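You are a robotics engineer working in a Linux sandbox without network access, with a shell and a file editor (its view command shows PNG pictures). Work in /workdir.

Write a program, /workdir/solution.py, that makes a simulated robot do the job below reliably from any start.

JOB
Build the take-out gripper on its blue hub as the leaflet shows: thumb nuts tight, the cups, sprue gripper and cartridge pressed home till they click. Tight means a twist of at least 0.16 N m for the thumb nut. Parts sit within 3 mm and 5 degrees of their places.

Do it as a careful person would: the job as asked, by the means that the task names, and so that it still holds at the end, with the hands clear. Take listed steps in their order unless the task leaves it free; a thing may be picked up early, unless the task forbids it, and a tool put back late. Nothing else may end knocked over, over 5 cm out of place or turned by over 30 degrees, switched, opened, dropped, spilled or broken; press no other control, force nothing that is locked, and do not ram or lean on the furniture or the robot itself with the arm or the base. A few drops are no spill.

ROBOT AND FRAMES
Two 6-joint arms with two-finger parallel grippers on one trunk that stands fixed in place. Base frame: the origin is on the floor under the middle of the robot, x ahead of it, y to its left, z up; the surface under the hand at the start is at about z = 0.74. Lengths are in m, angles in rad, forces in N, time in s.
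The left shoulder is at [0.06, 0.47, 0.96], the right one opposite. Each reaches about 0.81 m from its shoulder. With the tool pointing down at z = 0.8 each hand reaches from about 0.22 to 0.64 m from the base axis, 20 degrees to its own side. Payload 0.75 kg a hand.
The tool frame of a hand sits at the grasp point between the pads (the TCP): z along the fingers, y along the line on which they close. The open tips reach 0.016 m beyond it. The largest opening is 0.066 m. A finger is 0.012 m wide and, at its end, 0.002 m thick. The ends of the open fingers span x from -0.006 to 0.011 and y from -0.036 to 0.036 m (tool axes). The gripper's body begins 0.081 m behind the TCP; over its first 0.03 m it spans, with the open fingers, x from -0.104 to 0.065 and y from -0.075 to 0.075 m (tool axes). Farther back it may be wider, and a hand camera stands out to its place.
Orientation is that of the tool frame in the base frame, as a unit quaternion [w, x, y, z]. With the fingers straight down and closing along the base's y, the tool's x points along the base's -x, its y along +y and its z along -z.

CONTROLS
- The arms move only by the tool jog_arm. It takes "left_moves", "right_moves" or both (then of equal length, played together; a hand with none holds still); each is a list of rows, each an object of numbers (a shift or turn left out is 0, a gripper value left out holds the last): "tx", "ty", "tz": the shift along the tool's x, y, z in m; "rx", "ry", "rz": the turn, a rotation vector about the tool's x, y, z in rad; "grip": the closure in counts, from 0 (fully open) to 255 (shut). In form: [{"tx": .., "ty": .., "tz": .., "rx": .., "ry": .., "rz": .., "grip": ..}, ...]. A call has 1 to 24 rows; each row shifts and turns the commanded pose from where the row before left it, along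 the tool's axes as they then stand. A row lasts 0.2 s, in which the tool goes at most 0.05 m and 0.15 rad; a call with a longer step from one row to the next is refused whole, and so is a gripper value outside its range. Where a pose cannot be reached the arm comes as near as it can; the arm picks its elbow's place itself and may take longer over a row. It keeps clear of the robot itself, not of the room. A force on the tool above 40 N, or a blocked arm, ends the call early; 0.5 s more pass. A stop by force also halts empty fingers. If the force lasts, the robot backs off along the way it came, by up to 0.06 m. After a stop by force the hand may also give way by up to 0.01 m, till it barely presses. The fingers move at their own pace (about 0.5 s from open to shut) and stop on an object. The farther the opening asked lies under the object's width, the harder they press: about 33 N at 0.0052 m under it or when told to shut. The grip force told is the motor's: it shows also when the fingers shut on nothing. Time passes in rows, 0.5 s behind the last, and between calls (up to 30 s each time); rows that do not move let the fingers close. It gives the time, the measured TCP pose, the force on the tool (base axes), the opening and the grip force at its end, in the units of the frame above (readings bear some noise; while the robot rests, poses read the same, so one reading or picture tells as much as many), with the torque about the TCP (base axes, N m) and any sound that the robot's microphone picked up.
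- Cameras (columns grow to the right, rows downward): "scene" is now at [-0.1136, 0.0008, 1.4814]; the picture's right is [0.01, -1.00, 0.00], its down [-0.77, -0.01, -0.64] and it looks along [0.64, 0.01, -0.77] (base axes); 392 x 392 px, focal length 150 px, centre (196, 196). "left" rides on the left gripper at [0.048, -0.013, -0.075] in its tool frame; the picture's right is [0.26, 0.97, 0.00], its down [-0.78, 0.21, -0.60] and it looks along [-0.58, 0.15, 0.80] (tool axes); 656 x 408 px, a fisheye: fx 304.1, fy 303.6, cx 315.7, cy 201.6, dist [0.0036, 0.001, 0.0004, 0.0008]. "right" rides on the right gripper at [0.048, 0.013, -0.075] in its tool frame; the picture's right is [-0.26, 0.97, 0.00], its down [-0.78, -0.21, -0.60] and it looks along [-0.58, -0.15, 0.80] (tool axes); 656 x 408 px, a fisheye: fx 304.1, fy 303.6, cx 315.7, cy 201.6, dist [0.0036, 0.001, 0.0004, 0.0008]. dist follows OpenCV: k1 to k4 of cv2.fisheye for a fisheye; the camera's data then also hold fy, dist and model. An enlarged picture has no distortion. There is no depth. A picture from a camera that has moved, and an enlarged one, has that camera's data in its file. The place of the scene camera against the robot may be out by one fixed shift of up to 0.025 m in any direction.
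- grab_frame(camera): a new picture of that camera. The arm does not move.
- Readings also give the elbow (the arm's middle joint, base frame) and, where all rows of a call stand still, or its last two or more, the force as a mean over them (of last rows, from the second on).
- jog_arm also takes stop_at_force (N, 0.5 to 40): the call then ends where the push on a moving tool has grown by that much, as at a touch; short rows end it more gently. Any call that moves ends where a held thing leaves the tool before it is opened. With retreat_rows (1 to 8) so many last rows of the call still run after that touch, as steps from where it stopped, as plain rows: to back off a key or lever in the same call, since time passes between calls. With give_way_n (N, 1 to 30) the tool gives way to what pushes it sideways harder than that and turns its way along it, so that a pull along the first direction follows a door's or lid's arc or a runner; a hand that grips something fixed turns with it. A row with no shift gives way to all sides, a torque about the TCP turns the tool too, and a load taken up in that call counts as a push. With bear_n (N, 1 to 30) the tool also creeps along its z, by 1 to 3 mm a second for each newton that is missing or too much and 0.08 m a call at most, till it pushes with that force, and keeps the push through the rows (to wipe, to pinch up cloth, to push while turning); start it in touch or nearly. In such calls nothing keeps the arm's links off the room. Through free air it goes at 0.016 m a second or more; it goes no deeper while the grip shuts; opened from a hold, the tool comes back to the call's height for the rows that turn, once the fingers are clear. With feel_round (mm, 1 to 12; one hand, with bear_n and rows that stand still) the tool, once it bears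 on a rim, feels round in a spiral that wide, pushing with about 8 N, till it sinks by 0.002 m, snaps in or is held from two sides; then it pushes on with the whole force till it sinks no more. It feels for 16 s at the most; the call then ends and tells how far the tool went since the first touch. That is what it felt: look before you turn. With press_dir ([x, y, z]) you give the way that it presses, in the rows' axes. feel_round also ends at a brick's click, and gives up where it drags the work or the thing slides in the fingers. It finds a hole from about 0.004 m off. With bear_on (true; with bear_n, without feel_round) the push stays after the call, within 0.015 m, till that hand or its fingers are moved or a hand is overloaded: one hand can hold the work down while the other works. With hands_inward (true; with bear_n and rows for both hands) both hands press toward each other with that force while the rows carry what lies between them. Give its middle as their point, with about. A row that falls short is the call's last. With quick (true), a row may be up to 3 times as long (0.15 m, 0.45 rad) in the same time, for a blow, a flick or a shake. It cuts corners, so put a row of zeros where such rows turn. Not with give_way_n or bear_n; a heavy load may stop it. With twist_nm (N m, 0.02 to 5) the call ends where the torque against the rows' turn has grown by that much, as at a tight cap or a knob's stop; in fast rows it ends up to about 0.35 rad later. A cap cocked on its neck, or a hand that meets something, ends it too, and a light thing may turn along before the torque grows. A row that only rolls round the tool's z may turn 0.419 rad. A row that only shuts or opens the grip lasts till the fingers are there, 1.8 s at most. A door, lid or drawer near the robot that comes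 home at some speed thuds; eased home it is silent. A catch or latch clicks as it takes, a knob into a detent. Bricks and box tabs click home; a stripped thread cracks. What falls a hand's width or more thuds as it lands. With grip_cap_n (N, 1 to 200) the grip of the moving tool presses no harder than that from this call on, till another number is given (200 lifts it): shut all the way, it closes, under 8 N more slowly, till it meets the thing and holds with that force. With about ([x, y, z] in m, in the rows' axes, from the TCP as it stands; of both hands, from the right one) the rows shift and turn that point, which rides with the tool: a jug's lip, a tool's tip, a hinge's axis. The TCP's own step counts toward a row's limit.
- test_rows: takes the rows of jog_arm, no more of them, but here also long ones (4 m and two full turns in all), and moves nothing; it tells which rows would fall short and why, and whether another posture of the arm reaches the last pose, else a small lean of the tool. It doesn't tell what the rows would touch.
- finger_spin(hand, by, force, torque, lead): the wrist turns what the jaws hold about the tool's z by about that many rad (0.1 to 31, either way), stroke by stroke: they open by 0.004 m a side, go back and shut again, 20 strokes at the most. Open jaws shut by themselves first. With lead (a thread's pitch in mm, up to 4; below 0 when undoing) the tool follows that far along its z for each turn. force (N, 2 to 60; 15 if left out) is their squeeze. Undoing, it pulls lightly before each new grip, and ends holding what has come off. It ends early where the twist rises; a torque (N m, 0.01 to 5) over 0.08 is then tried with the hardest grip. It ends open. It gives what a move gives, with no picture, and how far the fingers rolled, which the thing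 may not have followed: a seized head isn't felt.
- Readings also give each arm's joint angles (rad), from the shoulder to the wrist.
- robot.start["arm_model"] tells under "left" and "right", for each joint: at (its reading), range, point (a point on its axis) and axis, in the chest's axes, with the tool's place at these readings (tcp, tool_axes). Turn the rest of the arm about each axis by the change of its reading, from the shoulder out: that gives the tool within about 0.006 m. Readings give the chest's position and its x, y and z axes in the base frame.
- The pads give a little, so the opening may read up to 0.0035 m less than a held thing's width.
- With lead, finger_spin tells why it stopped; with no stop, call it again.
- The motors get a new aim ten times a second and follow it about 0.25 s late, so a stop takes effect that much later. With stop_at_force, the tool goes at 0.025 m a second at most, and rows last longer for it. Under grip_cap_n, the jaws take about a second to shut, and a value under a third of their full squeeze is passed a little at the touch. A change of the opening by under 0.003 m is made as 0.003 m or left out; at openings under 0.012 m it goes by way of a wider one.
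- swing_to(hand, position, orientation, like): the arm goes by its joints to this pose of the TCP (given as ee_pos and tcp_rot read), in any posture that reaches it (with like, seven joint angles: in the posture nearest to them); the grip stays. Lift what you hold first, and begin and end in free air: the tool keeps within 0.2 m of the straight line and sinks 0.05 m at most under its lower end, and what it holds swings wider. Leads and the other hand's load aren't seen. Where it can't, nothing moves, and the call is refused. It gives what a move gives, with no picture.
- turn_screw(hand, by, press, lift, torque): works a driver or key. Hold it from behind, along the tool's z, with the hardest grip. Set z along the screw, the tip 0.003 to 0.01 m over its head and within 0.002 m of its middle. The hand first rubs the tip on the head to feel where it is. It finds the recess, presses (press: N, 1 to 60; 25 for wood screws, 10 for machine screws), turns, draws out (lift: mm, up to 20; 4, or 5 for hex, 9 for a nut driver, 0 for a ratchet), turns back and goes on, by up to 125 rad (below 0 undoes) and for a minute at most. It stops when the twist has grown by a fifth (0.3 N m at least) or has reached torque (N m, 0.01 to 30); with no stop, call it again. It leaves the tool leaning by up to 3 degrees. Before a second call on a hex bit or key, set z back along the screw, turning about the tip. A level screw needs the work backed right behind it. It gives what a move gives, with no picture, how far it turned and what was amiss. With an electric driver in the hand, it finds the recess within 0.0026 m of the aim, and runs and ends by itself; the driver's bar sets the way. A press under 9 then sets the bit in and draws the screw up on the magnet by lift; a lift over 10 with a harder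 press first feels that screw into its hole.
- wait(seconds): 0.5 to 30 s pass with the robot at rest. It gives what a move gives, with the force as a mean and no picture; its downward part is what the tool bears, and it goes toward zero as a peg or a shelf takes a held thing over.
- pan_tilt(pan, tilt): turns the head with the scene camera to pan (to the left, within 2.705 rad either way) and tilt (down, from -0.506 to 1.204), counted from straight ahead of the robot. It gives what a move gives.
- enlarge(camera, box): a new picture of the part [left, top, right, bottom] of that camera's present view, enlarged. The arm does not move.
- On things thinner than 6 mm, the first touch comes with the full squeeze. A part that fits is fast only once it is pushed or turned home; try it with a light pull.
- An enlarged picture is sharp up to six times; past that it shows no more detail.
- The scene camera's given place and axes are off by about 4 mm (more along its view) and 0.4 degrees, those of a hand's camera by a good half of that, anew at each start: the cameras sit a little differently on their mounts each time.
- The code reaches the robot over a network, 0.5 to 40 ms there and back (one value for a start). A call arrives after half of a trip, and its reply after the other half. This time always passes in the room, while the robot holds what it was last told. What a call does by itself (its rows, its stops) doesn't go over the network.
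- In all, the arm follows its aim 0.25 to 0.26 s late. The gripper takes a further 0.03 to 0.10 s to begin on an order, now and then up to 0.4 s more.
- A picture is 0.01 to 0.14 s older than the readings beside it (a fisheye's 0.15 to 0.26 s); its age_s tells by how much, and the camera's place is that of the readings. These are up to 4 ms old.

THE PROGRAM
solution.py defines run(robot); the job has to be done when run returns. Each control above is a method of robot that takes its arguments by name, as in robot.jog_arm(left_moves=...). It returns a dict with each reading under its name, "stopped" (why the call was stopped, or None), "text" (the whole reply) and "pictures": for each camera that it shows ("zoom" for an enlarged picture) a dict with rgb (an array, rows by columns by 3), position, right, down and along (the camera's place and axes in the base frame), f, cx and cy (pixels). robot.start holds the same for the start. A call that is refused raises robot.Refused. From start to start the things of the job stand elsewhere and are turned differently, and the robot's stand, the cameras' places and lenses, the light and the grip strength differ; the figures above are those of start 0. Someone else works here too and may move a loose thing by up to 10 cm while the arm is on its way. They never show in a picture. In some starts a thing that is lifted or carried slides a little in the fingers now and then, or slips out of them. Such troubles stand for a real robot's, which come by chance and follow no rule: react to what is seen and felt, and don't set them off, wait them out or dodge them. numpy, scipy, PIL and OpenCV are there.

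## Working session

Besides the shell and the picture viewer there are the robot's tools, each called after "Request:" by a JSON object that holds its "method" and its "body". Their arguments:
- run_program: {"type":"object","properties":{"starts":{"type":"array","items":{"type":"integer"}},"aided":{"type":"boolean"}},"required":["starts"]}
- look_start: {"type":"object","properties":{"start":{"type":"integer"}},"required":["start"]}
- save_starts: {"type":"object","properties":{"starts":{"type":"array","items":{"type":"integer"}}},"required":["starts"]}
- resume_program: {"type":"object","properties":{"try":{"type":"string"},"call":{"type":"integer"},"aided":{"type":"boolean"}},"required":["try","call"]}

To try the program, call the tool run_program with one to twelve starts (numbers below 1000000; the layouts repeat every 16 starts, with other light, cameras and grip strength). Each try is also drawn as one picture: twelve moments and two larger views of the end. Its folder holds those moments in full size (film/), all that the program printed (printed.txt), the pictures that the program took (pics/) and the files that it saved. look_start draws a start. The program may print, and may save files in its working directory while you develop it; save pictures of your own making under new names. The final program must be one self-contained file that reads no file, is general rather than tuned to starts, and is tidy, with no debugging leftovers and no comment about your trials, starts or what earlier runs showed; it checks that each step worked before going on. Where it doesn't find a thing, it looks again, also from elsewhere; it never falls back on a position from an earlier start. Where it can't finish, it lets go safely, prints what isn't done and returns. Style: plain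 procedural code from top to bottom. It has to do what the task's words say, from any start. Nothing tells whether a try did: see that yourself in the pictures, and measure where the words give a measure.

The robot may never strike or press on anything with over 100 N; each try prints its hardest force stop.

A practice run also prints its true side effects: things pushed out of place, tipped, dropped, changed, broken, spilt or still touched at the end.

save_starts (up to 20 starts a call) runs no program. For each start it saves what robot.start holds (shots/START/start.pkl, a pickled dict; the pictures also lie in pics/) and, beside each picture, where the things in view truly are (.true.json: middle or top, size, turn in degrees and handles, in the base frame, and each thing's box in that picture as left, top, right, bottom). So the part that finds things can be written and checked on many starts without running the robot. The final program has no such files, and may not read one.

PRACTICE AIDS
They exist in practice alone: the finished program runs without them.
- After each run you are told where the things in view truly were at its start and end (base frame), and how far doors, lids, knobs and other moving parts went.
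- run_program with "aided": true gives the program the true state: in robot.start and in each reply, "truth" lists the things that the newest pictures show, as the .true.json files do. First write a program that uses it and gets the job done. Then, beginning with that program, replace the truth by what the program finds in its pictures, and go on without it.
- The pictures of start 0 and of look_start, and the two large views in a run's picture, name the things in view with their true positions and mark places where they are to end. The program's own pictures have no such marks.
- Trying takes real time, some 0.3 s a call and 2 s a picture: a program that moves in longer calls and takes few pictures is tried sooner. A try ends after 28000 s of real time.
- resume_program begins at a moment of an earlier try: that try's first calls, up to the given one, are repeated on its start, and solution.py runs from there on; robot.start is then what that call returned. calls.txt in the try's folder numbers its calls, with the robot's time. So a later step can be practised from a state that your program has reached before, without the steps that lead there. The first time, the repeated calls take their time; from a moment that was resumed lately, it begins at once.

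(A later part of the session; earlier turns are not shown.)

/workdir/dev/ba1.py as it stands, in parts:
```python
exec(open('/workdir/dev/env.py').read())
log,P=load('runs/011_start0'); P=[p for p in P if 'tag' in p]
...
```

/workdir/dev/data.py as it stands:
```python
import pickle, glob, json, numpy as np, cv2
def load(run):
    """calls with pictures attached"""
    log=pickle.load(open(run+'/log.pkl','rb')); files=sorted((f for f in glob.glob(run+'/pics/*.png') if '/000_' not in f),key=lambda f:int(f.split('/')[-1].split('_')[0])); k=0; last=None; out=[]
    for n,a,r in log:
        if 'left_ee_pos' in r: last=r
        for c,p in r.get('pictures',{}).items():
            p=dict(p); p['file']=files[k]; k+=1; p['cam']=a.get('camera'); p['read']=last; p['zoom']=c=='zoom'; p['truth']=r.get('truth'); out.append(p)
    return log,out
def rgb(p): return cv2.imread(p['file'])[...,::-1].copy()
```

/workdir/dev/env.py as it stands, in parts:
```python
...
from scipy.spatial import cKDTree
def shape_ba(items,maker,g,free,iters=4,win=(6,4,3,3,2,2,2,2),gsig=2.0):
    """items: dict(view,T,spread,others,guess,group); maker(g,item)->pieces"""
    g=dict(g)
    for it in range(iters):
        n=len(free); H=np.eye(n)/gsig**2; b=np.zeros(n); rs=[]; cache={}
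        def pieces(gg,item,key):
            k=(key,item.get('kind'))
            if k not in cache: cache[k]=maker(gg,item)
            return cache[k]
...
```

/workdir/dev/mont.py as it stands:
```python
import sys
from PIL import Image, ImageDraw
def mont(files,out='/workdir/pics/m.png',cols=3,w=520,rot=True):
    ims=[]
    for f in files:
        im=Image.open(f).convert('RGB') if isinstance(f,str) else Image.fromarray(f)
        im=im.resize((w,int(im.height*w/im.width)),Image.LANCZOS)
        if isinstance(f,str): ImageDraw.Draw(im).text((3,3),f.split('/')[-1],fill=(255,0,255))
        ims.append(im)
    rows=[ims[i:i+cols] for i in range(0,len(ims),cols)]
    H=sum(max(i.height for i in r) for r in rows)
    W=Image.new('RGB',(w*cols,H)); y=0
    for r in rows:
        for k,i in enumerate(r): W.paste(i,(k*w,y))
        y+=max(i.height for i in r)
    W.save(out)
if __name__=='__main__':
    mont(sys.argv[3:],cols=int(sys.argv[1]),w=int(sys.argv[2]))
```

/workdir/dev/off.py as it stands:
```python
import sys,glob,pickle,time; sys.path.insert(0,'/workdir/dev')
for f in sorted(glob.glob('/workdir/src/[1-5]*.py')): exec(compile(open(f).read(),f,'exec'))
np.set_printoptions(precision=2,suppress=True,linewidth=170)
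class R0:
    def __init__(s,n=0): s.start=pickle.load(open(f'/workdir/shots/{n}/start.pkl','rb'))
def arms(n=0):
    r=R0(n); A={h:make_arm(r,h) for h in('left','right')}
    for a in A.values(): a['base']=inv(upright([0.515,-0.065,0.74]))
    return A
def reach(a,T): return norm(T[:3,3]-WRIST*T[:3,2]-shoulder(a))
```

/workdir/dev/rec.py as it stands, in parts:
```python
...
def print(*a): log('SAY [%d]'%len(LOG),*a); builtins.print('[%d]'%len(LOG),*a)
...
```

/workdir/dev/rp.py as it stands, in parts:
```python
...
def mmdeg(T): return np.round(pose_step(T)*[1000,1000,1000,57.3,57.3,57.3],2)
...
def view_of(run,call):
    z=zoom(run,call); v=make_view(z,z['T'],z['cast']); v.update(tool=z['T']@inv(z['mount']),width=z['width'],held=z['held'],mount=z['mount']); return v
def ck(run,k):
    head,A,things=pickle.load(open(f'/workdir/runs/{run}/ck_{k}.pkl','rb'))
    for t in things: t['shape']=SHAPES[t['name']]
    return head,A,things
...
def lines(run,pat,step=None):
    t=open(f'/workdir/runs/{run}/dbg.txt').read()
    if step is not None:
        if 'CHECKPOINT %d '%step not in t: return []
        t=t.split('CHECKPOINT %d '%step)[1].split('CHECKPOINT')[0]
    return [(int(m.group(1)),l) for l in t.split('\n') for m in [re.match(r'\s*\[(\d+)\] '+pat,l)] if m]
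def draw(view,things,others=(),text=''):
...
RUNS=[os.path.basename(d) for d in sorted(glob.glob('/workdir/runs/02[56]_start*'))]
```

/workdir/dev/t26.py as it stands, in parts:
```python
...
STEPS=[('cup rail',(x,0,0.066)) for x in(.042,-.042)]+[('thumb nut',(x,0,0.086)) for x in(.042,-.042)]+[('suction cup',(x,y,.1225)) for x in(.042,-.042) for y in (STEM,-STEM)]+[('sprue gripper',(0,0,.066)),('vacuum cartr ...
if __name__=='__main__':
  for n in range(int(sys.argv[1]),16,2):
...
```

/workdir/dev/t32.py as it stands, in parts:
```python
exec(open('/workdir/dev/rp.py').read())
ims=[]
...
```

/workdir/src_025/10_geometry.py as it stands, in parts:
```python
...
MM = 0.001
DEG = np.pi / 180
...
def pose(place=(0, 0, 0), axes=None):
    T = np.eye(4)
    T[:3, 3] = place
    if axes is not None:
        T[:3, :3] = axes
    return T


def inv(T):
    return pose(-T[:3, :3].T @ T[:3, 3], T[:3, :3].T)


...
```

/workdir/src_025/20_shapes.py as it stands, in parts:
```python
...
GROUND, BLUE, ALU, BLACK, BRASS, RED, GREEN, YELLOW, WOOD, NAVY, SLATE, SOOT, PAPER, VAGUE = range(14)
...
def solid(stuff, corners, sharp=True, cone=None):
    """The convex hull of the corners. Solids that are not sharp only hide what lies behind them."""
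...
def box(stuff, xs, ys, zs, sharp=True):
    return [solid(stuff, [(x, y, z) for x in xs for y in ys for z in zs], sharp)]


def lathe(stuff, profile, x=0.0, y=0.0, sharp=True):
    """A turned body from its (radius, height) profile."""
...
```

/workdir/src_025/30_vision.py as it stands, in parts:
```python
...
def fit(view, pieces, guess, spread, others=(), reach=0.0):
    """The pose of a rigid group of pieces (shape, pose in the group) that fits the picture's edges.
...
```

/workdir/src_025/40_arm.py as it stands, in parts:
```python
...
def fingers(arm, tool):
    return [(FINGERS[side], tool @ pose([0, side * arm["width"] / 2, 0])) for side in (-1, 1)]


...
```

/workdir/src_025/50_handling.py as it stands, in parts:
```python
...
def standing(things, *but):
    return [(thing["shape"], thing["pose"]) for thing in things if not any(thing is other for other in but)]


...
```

View /workdir/pics/m.png

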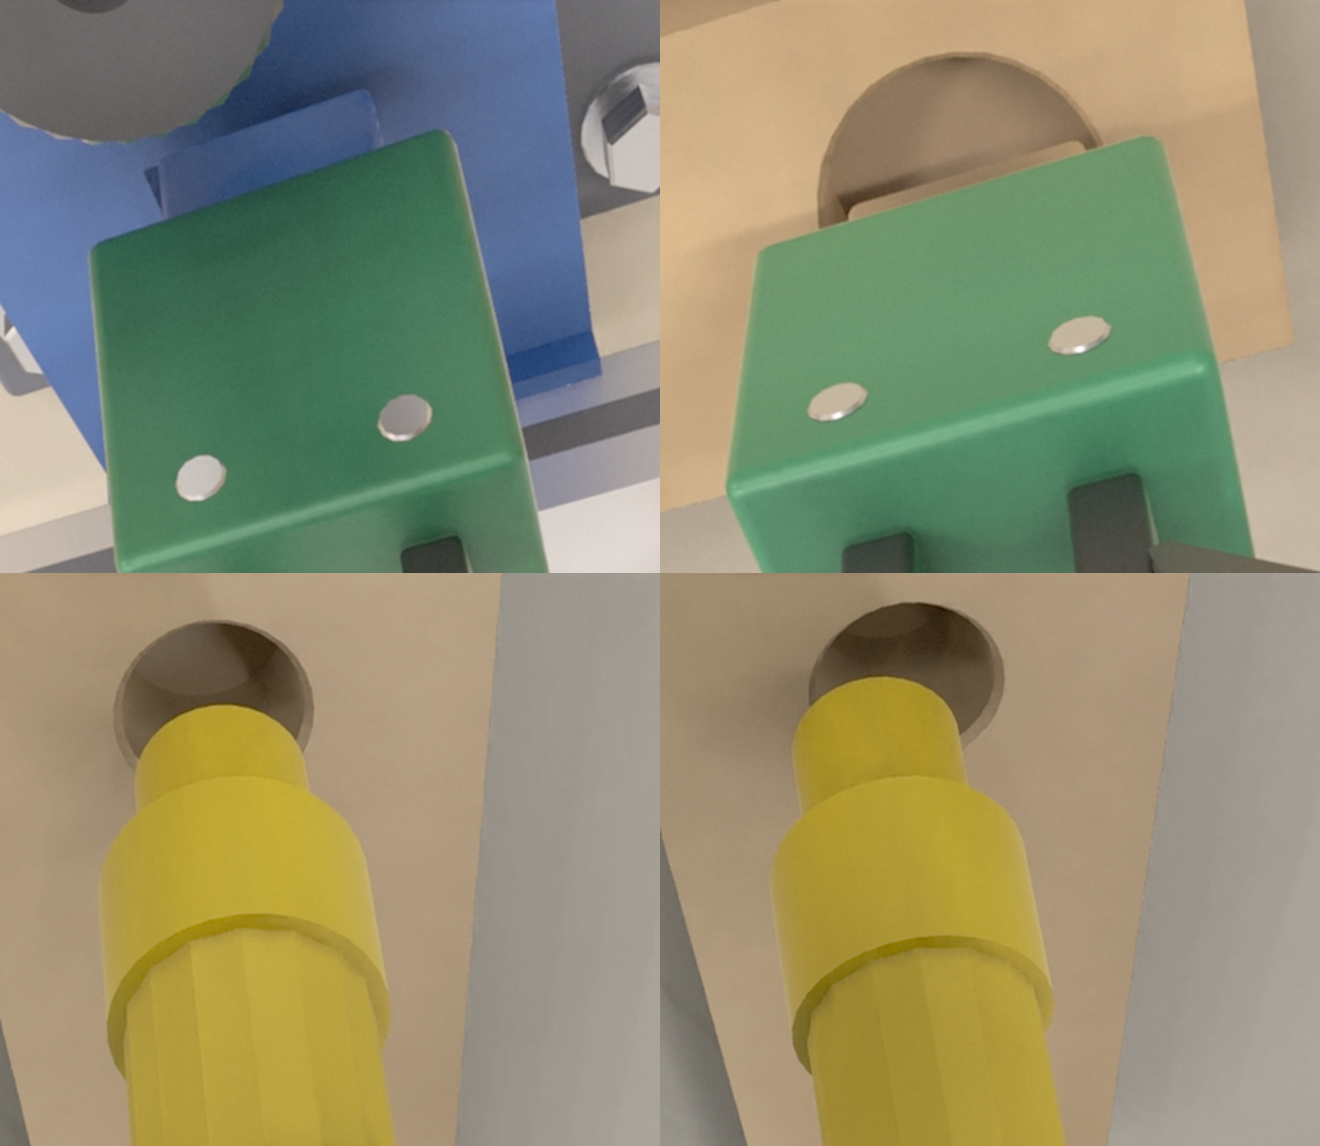

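```bash
cd /workdir && cat > dev/t33.py <<'E'
exec(open('/workdir/dev/rp.py').read())
from scipy.spatial import cKDTree
src=open('/workdir/dev/env.py').read(); exec(src[src.index('def shape_ba'):].split('\ndef ')[0])
def sprue(g,item=None):
    X,Y,H,c,t=g['X'],g['Y'],g['H'],g['c'],g['t']
    body=[(i*(X-a),j*(Y-b),z) for i in(-1,1) for j in(-1,1) for a,b,z in((c,c,H),(0,c,H-t),(c,0,H-t),(0,c,g['z0']),(c,0,g['z0']))]
    s=[solid(GREEN,body)]+box(VAGUE,(-6,6),(-10,10),(-12,0),False)
    for side in(-1,1): s+=box(BLACK,(-g['jx'],g['jx']),(side*g['yi'],side*g['yo']),(H,g['jz']))
    return [(s,np.eye(4))]
def cart(g,item=None):
    return [(lathe(YELLOW,[(g['rt'],g['zt']),(g['rt'],0),(g['r1'],0),(g['r1'],g['z1']),(g['r2'],g['z1']),(g['r2'],g['z2']),(g['r3'],g['z3'])]),np.eye(4))]
G={'sprue':dict(X=9.9,Y=15.9,H=34.1,c=0.6,t=0.6,z0=0.0,jx=3.8,yi=5.1,yo=9.9,jz=56.1),'vacuum':dict(rt=5.5,zt=-11.5,r1=9,z1=12,r2=7.94,z2=35.9,r3=6.6,z3=38)}
def items_of(name,step,maker):
    items=[]
    for run in RUNS:
        if not lines(run,'locate '+name,step): continue
        head,A,things=ck(run,step); part=[t for t in things if t['name'].startswith(name)][0]
        seat=pose([0.0 if step==8 else 0.0909,0,0.066])
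        for kind,sel in(('locate',slice(0,2)),('grip',slice(0,2)),('seat',slice(0,1))):
          for call,l in lines(run,kind+' '+name,step)[sel]:
            if float(l.split()[4])<0.6: continue
            v=view_of(run,call); arm=dict(A['right'],width=v['width'])
            others=standing(things,part)+fingers(arm,v['tool'])
            T={'locate':part['pose'],'grip':v['held'] and v['held'][1],'seat':seat}[kind]
            sp={'locate':[3*MM,3*MM,0.3*MM,0.2*DEG,0.2*DEG,3*DEG],'grip':[1.5*MM,1.5*MM,1.5*MM,1*DEG,1*DEG,1*DEG],'seat':[0.3*MM,0.3*MM,0.3*MM,0.2*DEG,0.2*DEG,0.5*DEG]}[kind]
            T2,share,_=fit(v,maker(G[name]),T,sp,others,4*MM)
            if share>0.55: items.append(dict(view=v,T=T2,guess=T,spread=sp,others=others,run=run,what=kind,call=call,pw=3))
    return items
if __name__=='__main__':
  name=sys.argv[1]; step,maker={'sprue':(8,sprue),'vacuum':(9,cart)}[name]
  items=items_of(name,step,maker); print(len(items))
  g=shape_ba(items,maker,G[name],list(G[name]),iters=7)
  for kind in('locate','grip','seat'):
    d=np.array([mmdeg(inv(i['guess'])@i['T']) for i in items if i['what']==kind]); print(kind,len(d),d.mean(0),d.std(0))
  mont([draw(i['view'],[(maker(g)[0][0],i['T'])],i['others'],i['what']) for i in items[:6]],cols=3,w=440,out='/workdir/pics/m_%s.png'%name)
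E
(python3 dev/t33.py sprue > /tmp/a.txt 2>&1 &  python3 dev/t33.py vacuum > /tmp/b.txt 2>&1; wait); cat /tmp/a.txt /tmp/b.txt
```

```text
65
0 med 0.581 {'X': 9.48, 'Y': 15.74, 'H': 34.5, 'c': 0.22, 't': 0.4, 'z0': 0.78, 'jx': 3.53, 'yi': 5.05, 'yo': 9.85, 'jz': 56.56}
1 med 0.530 {'X': 9.39, 'Y': 15.76, 'H': 34.28, 'c': 0.06, 't': 0.12, 'z0': 0.1, 'jx': 3.52, 'yi': 5.06, 'yo': 9.89, 'jz': 56.49}
2 med 0.426 {'X': 9.36, 'Y': 15.75, 'H': 34.25, 'c': 0.02, 't': 0.05, 'z0': 0.05, 'jx': 3.52, 'yi': 5.06, 'yo': 9.88, 'jz': 56.46}
3 med 0.384 {'X': 9.35, 'Y': 15.76, 'H': 34.22, 'c': 0.01, 't': 0.02, 'z0': -0.03, 'jx': 3.52, 'yi': 5.06, 'yo': 9.89, 'jz': 56.47}
4 med 0.360 {'X': 9.35, 'Y': 15.76, 'H': 34.21, 'c': 0.0, 't': 0.01, 'z0': -0.04, 'jx': 3.53, 'yi': 5.06, 'yo': 9.89, 'jz': 56.45}
5 med 0.337 {'X': 9.35, 'Y': 15.76, 'H': 34.2, 'c': 0.0, 't': 0.01, 'z0': -0.06, 'jx': 3.54, 'yi': 5.06, 'yo': 9.89, 'jz': 56.45}
6 med 0.330 {'X': 9.34, 'Y': 15.78, 'H': 34.16, 'c': 0.0, 't': 0.01, 'z0': -0.15, 'jx': 3.54, 'yi': 5.06, 'yo': 9.9, 'jz': 56.4}
locate 26 [ 0.23  0.18 -0.26  0.21 -0.11 -0.12] [0.44 0.46 0.25 0.04 0.08 1.07]
grip 26 [-0.36  0.09  0.44 -0.01 -0.29 -0.37] [0.37 0.27 0.22 0.35 0.22 0.34]
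seat 13 [ 0.09  0.2   0.47  0.25 -0.13  0.16] [0.31 0.22 0.4  0.05 0.11 0.28]
59
0 med 0.288 {'rt': 5.99, 'zt': -11.18, 'r1': 8.98, 'z1': 12.03, 'r2': 7.98, 'z2': 35.85, 'r3': 6.63, 'z3': 37.96}
1 med 0.266 {'rt': 5.96, 'zt': -11.09, 'r1': 8.99, 'z1': 12.04, 'r2': 7.97, 'z2': 35.88, 'r3': 6.62, 'z3': 38.0}
2 med 0.241 {'rt': 5.97, 'zt': -11.12, 'r1': 8.99, 'z1': 12.03, 'r2': 7.97, 'z2': 35.87, 'r3': 6.6, 'z3': 38.0}
3 med 0.232 {'rt': 5.97, 'zt': -11.12, 'r1': 8.99, 'z1': 12.03, 'r2': 7.97, 'z2': 35.87, 'r3': 6.6, 'z3': 38.0}
4 med 0.227 {'rt': 5.97, 'zt': -11.12, 'r1': 8.99, 'z1': 12.03, 'r2': 7.97, 'z2': 35.87, 'r3': 6.59, 'z3': 38.02}
5 med 0.222 {'rt': 5.97, 'zt': -11.12, 'r1': 8.99, 'z1': 12.02, 'r2': 7.97, 'z2': 35.87, 'r3': 6.58, 'z3': 38.02}
6 med 0.221 {'rt': 5.97, 'zt': -11.12, 'r1': 8.99, 'z1': 12.02, 'r2': 7.97, 'z2': 35.87, 'r3': 6.57, 'z3': 38.03}
locate 26 [-0.41 -0.85 -0.02 -0.   -0.07  0.  ] [0.82 0.49 0.45 0.06 0.07 0.  ]
grip 26 [ 0.09 -0.08 -0.19 -0.06 -0.06  0.  ] [0.22 0.34 0.38 0.38 0.33 0.  ]
seat 7 [ 0.89 -0.17  0.67  0.    0.15  0.  ] [0.1  0.19 0.29 0.04 0.08 0.  ]
```

View /workdir/pics/m_sprue.png

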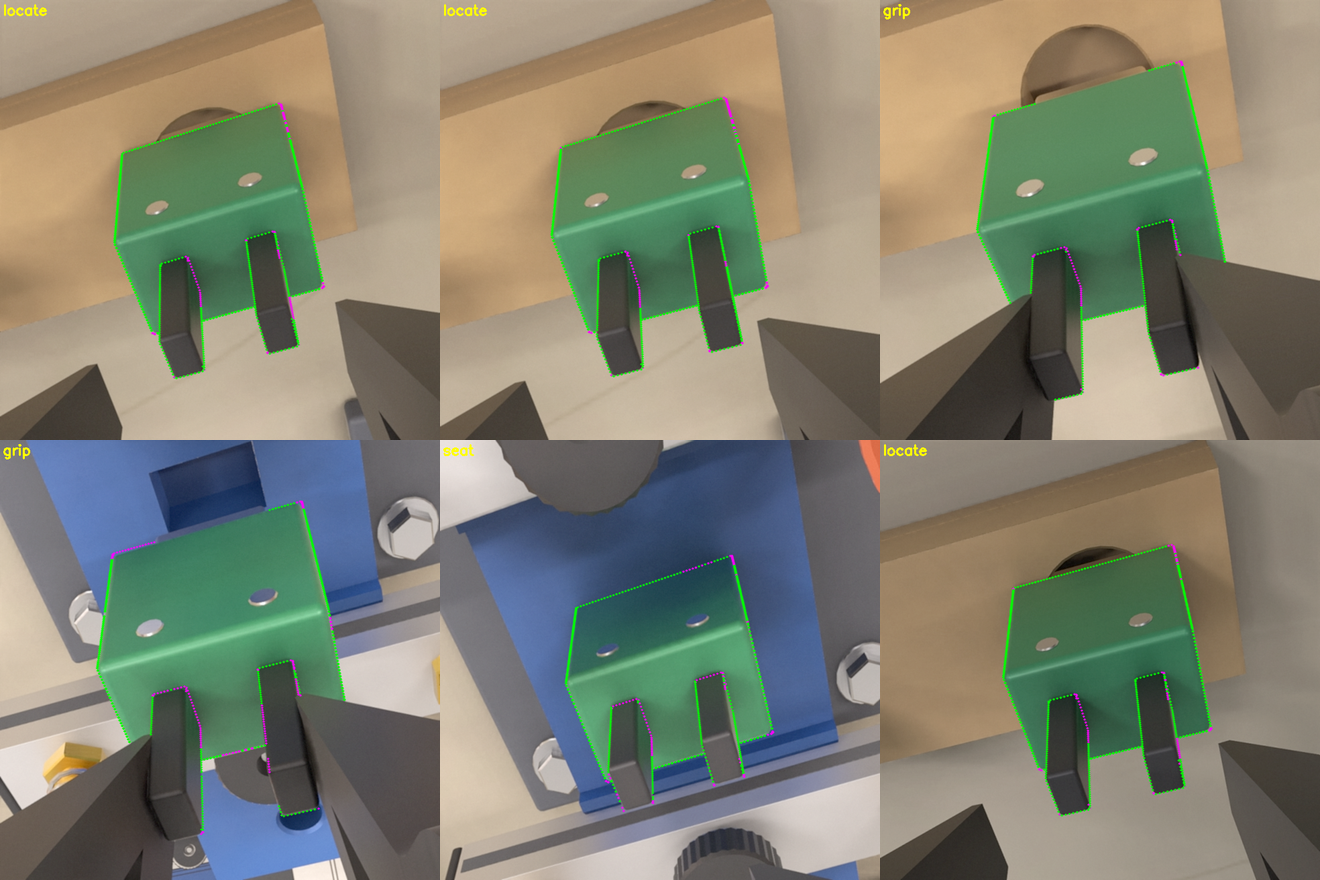

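```bash
cd /workdir && ls && ls src dev && wc -l src/* && cat dev/mk.sh && cat src/10_geometry.py src/20_shapes.py src/25_parts.py
```

```text
dev
pics
runs
shots
solution.py
src
src_022
src_024
src_025
start0
dev:
ba0.py
ba1.py
base0.py
bench.py
crop.py
data.py
e1.py
e10.py
e11.py
e12.py
e13.py
e14.py
e2.py
e3.py
e4.py
e5.py
e6.py
e7.py
e8.py
e9.py
env.py
finger.py
hubfit.pkl
hubpos.py
kin.py
kindata.pkl
last.sh
mk.sh
models.py
mont.py
mount.py
off.py
rec.py
replay.py
rp.py
setup.py
t1.py
t10.py
t11.py
t12.py
t13.py
t14.py
t15.py
t16.py
t17.py
t18.py
t19.py
t2.py
t20.py
t21.py
t22.py
t23.py
t24.py
t25.py
t26.py
t3.py
t30.py
t31.py
t32.py
t33.py
t4.py
t5.py
t6.py
t7.py
t8.py
t9.py

src:
10_geometry.py
20_shapes.py
25_parts.py
30_vision.py
40_arm.py
45_scene.py
50_handling.py
52_survey.py
55_plan.py
58_job.py
   67 src/10_geometry.py
   70 src/20_shapes.py
   64 src/25_parts.py
  188 src/30_vision.py
  311 src/40_arm.py
   85 src/45_scene.py
  119 src/50_handling.py
  112 src/52_survey.py
  104 src/55_plan.py
  279 src/58_job.py
 1399 total
#!/bin/bash
# dev build with logging; optional extra file appended
cd /workdir; cat $(ls src/[1-5]*.py) dev/rec.py $1 > solution.py; python3 -c "import solution"
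import cv2
import numpy as np
from scipy.spatial import ConvexHull
from scipy.spatial.transform import Rotation

MM = 0.001
DEG = np.pi / 180
UP = np.array([0.0, 0.0, 1.0])


# ---------------------------------------------------------------- poses (4 x 4 matrices)

def pose(place=(0, 0, 0), axes=None):
    T = np.eye(4)
    T[:3, 3] = place
    if axes is not None:
        T[:3, :3] = axes
    return T


def inv(T):
    return pose(-T[:3, :3].T @ T[:3, 3], T[:3, :3].T)


def apply(T, points):
    return np.asarray(points, float) @ T[:3, :3].T + T[:3, 3]


def spin(vector):
    return cv2.Rodrigues(np.asarray(vector, float))[0]


def spin_vector(axes):
    return Rotation.from_matrix(axes).as_rotvec()


def step_pose(step):
    return pose(step[:3], spin(step[3:6]))


def pose_step(T):
    return np.r_[T[:3, 3], spin_vector(T[:3, :3])]


def upright(place, yaw=0.0):
    return pose(place, spin(UP * yaw))


def shifted(T, shift):
    return pose(T[:3, 3] + shift, T[:3, :3])


def yaw_of(T):
    return np.arctan2(T[1, 0], T[0, 0])


def lean_of(T):
    return np.arccos(np.clip(T[2, 2], -1, 1))


def wrap(angle, period=2 * np.pi):
    return (angle + period / 2) % period - period / 2


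def norm(vector):
    return float(np.linalg.norm(vector))


# ---------------------------------------------------------------- shapes: lists of convex solids, given in mm

GROUND, BLUE, ALU, BLACK, BRASS, RED, GREEN, YELLOW, WOOD, NAVY, SLATE, SOOT, PAPER, VAGUE = range(14)
COLOURS = np.array([
    [0.08, -0.15, -0.1], [-0.45, 0.55, -0.7], [0.0, 0.02, 0.0], [0.0, 0.02, -1.3], [0.3, -1.1, -0.5],
    [0.9, -0.35, -0.5], [-0.85, -0.45, -0.8], [0.2, -1.4, -0.2], [0.26, -0.42, -0.1], [-0.45, 0.6, -1.7],
    [0.0, 0.1, -0.9], [0.0, 0.0, -2.3], [0.0, 0.0, 0.45], [0.0, 0.0, 0.0]], np.float32)
COLOUR_SPREAD = np.array([0.2, 0.25, 0.6], np.float32)
CONTRAST = np.linalg.norm((COLOURS[:, None] - COLOURS) / COLOUR_SPREAD, axis=2)
CONTRAST[VAGUE] = CONTRAST[:, VAGUE] = 0


def solid(stuff, corners, sharp=True, cone=None):
    """The convex hull of the corners. Solids that are not sharp only hide what lies behind them."""
    corners = np.asarray(corners, float) * MM
    hull = ConvexHull(corners)
    lines = []
    if cone is None:
        for face, neighbours in enumerate(hull.neighbors):
            for k, other in enumerate(neighbours):
                if other > face and hull.equations[face, :3] @ hull.equations[other, :3] < 0.99:
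                    lines.append(corners[np.delete(hull.simplices[face], k)])
    low, high = corners.min(0), corners.max(0)
    middle = (low + high) / 2
    return {"stuff": stuff, "sharp": sharp, "cone": cone, "lines": lines, "corners": corners, "middle": middle,
            "low": low, "high": high, "faces": corners[hull.simplices],
            "planes": np.unique(np.round(hull.equations, 7), axis=0),
            "radius": np.linalg.norm(corners - middle, axis=1).max()}


def box(stuff, xs, ys, zs, sharp=True):
    return [solid(stuff, [(x, y, z) for x in xs for y in ys for z in zs], sharp)]


def lathe(stuff, profile, x=0.0, y=0.0, sharp=True):
    """A turned body from its (radius, height) profile."""
    angles = np.arange(24) * np.pi / 12
    solids = []
    for (r0, z0), (r1, z1) in zip(profile, profile[1:]):
        if z1 > z0:
            corners = [(x + r * np.cos(a), y + r * np.sin(a), z) for r, z in ((r0, z0), (r1, z1)) for a in angles]
            solids.append(solid(stuff, corners, sharp, tuple(MM * np.array([x, y, r0, z0, r1, z1]))))
    return solids



def cloud(shape, spacing):
    """Points all over a shape's surface."""
    points = []
    for a, b, c in np.concatenate([solid["faces"] for solid in shape]):
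        n = int(max(norm(a - b), norm(b - c), norm(c - a)) / spacing) + 1
        points += [(i * a + j * b + (n - i - j) * c) / n for i in range(n + 1) for j in range(n + 1 - i)]
    points = np.array(points)
    points = points[np.unique(np.round(points / spacing), axis=0, return_index=True)[1]]
    return np.concatenate([points] + [solid["corners"] for solid in shape if not solid["cone"]])


def clearance(points, things, enough=0.02):
    """How far the points stay from the things, a list of (shape, pose); below zero if inside one."""
    least = enough
    for shape, T in things:
        local = apply(inv(T), points)
        low, high = local.min(0), local.max(0)
        for solid in shape:
            if np.all((solid["low"] < high + least) & (solid["high"] > low - least)):
                near = local[np.all((local > solid["low"] - enough) & (local < solid["high"] + enough), 1)]
                if len(near):
                    least = min(least, (near @ solid["planes"][:, :3].T + solid["planes"][:, 3]).max(1).min())
    return least

def hub_shape():
    """Origin on the table under the square socket, x along the beam toward the round socket."""
    plate = [(i * (59.75 - a), j * (59.75 - b), z) for i in (-1, 1) for j in (-1, 1)
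             for a, b, z in ((1, 1, 9.9), (0, 1, 8.9), (1, 0, 8.9), (0, 1, 0.8), (1, 0, 0.8))]
    shape = [solid(SLATE, plate)] + lathe(VAGUE, [(20, 10), (20, 32), (31, 32), (31, 44)], sharp=False)
    shape += box(BLUE, (-62, 112), (-30, 30), (44.3, 66)) + box(VAGUE, (83, 99), (-53, -30), (47, 63), False)
    shape += box(NAVY, (-6.2, 6.2), (-10.2, 10.2), (65, 66.02)) + lathe(NAVY, [(5.85, 65), (5.85, 66.02)], 90.9)
    for x in (-42, 42):
        shape += lathe(ALU, [(2.93, 66), (2.93, 96.7), (2.1, 97.7)], x)
        for side in (-1, 1):
            shape += box(BLUE, (x + side * 10.9, x + side * 14.3), (-30, 30), (66, 70.3))
    return shape


def rail_shape():
    """Origin under the middle hole, y along the rail."""
    shape = box(ALU, (-9.95, 9.95), (-62.3, 62.3), (0, 20)) + box(BLACK, (-9.97, 9.97), (-60.9, 60.9), (7.4, 12.6))
    for side in (-1, 1):
        y = side * STEM / MM
        shape += box(BLACK, (-9.97, 9.97), (side * 62.3, side * 64.95), (0, 20.02))
        shape += lathe(BRASS, [(7, 20), (7, 24.6)], 0, y, False) + lathe(VAGUE, [(5.6, 24.6), (5.6, 50.3)], 0, y, False)
        shape += lathe(BRASS, [(7.48, 50.3), (7.48, 56.5), (2.6, 56.5), (2.6, 59.6), (3.8, 59.6), (2.9, 63.3)], 0, y)
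    return shape


def sprue_gripper_shape():
    """Origin where the body meets its tenon, y along the body's long side."""
    body = [(i * (9.9 - a), j * (15.9 - b), z) for i in (-1, 1) for j in (-1, 1)
            for a, b, z in ((0.6, 0.6, 34.1), (0, 0.6, 33.5), (0.6, 0, 33.5), (0, 0.6, 0), (0.6, 0, 0))]
    shape = [solid(GREEN, body)] + box(VAGUE, (-6, 6), (-10, 10), (-12, 0), False)
    for side in (-1, 1):
        shape += box(BLACK, (-3.8, 3.8), (side * 5.1, side * 9.9), (34.1, 56.1))
    return shape


def finger_shape(side):
    """In the tool frame, with the jaws shut."""
    tip = [(x, side * y, 16.1) for x in (8.1, -1.95) for y in (0, 1.7)]
    tip += [(x, side * y, -37) for x in (18.74, -20.74) for y in (5.16, 24.9)]
    profile = ((18, -36), (25, -43), (27.5, -52), (23, -63), (20, -80), (-25, -80), (-27, -55), (-21.5, -36))
    root = [(x, side * y, z) for x, z in profile for y in (5, 26)]
    return [solid(BLACK, tip), solid(VAGUE, root, False)]


STEM = 43.7 * MM
HUB = hub_shape()
RAIL = rail_shape()
NUT = lathe(BLACK, [(6.7, 0), (6.7, 5.8), (11.78, 5.8), (11.78, 14.2), (11, 15)]) + lathe(SOOT, [(3.2, 14), (3.2, 15.02)])
CUP = lathe(RED, [(7.95, 0), (7.95, 11), (12.2, 13.7), (12.97, 15.4), (12.2, 17.3), (10, 19), (15.05, 26.3), (15.05, 27)])
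SPRUE_GRIPPER = sprue_gripper_shape()
CARTRIDGE = lathe(YELLOW, [(9, 0), (9, 12), (7.94, 12), (7.94, 35.9), (6.6, 38)])
CARTRIDGE += lathe(VAGUE, [(5.5, -12), (5.5, 0)], sharp=False)
PEG_BOARD = box(WOOD, (-60, 60), (-60, 60), (0, 10))
PARTS_BLOCK = box(WOOD, (-20, 20), (-60, 60), (0, 18))
LEAFLET = [solid(PAPER, [(x, y, z) for y in (-210, 210) for x, z in ((0, 0), (96, 265), (193, 0))])]
FINGERS = {side: finger_shape(side) for side in (-1, 1)}
PALM = (box(VAGUE, (-27, 27), (-75, 75), (-111, -80)) + box(VAGUE, (0, 65), (-30, 30), (-111, -78))
        + box(VAGUE, (-104, 0), (-30, 30), (-160, -81)) + box(VAGUE, (-35, 35), (-40, 40), (-230, -111)))
FINGER_POINTS = {side: cloud(FINGERS[side], 4 * MM) for side in (-1, 1)}
PALM_POINTS = cloud(PALM, 12 * MM)
SHAPES = {"hub": HUB, "cup rail": RAIL, "thumb nut": NUT, "suction cup": CUP, "sprue gripper": SPRUE_GRIPPER,
          "vacuum cartridge": CARTRIDGE, "peg board": PEG_BOARD, "parts block": PARTS_BLOCK, "leaflet": LEAFLET}
POINTS = {name: cloud(shape, (20 if name == "leaflet" else 5) * MM) for name, shape in SHAPES.items()}
```

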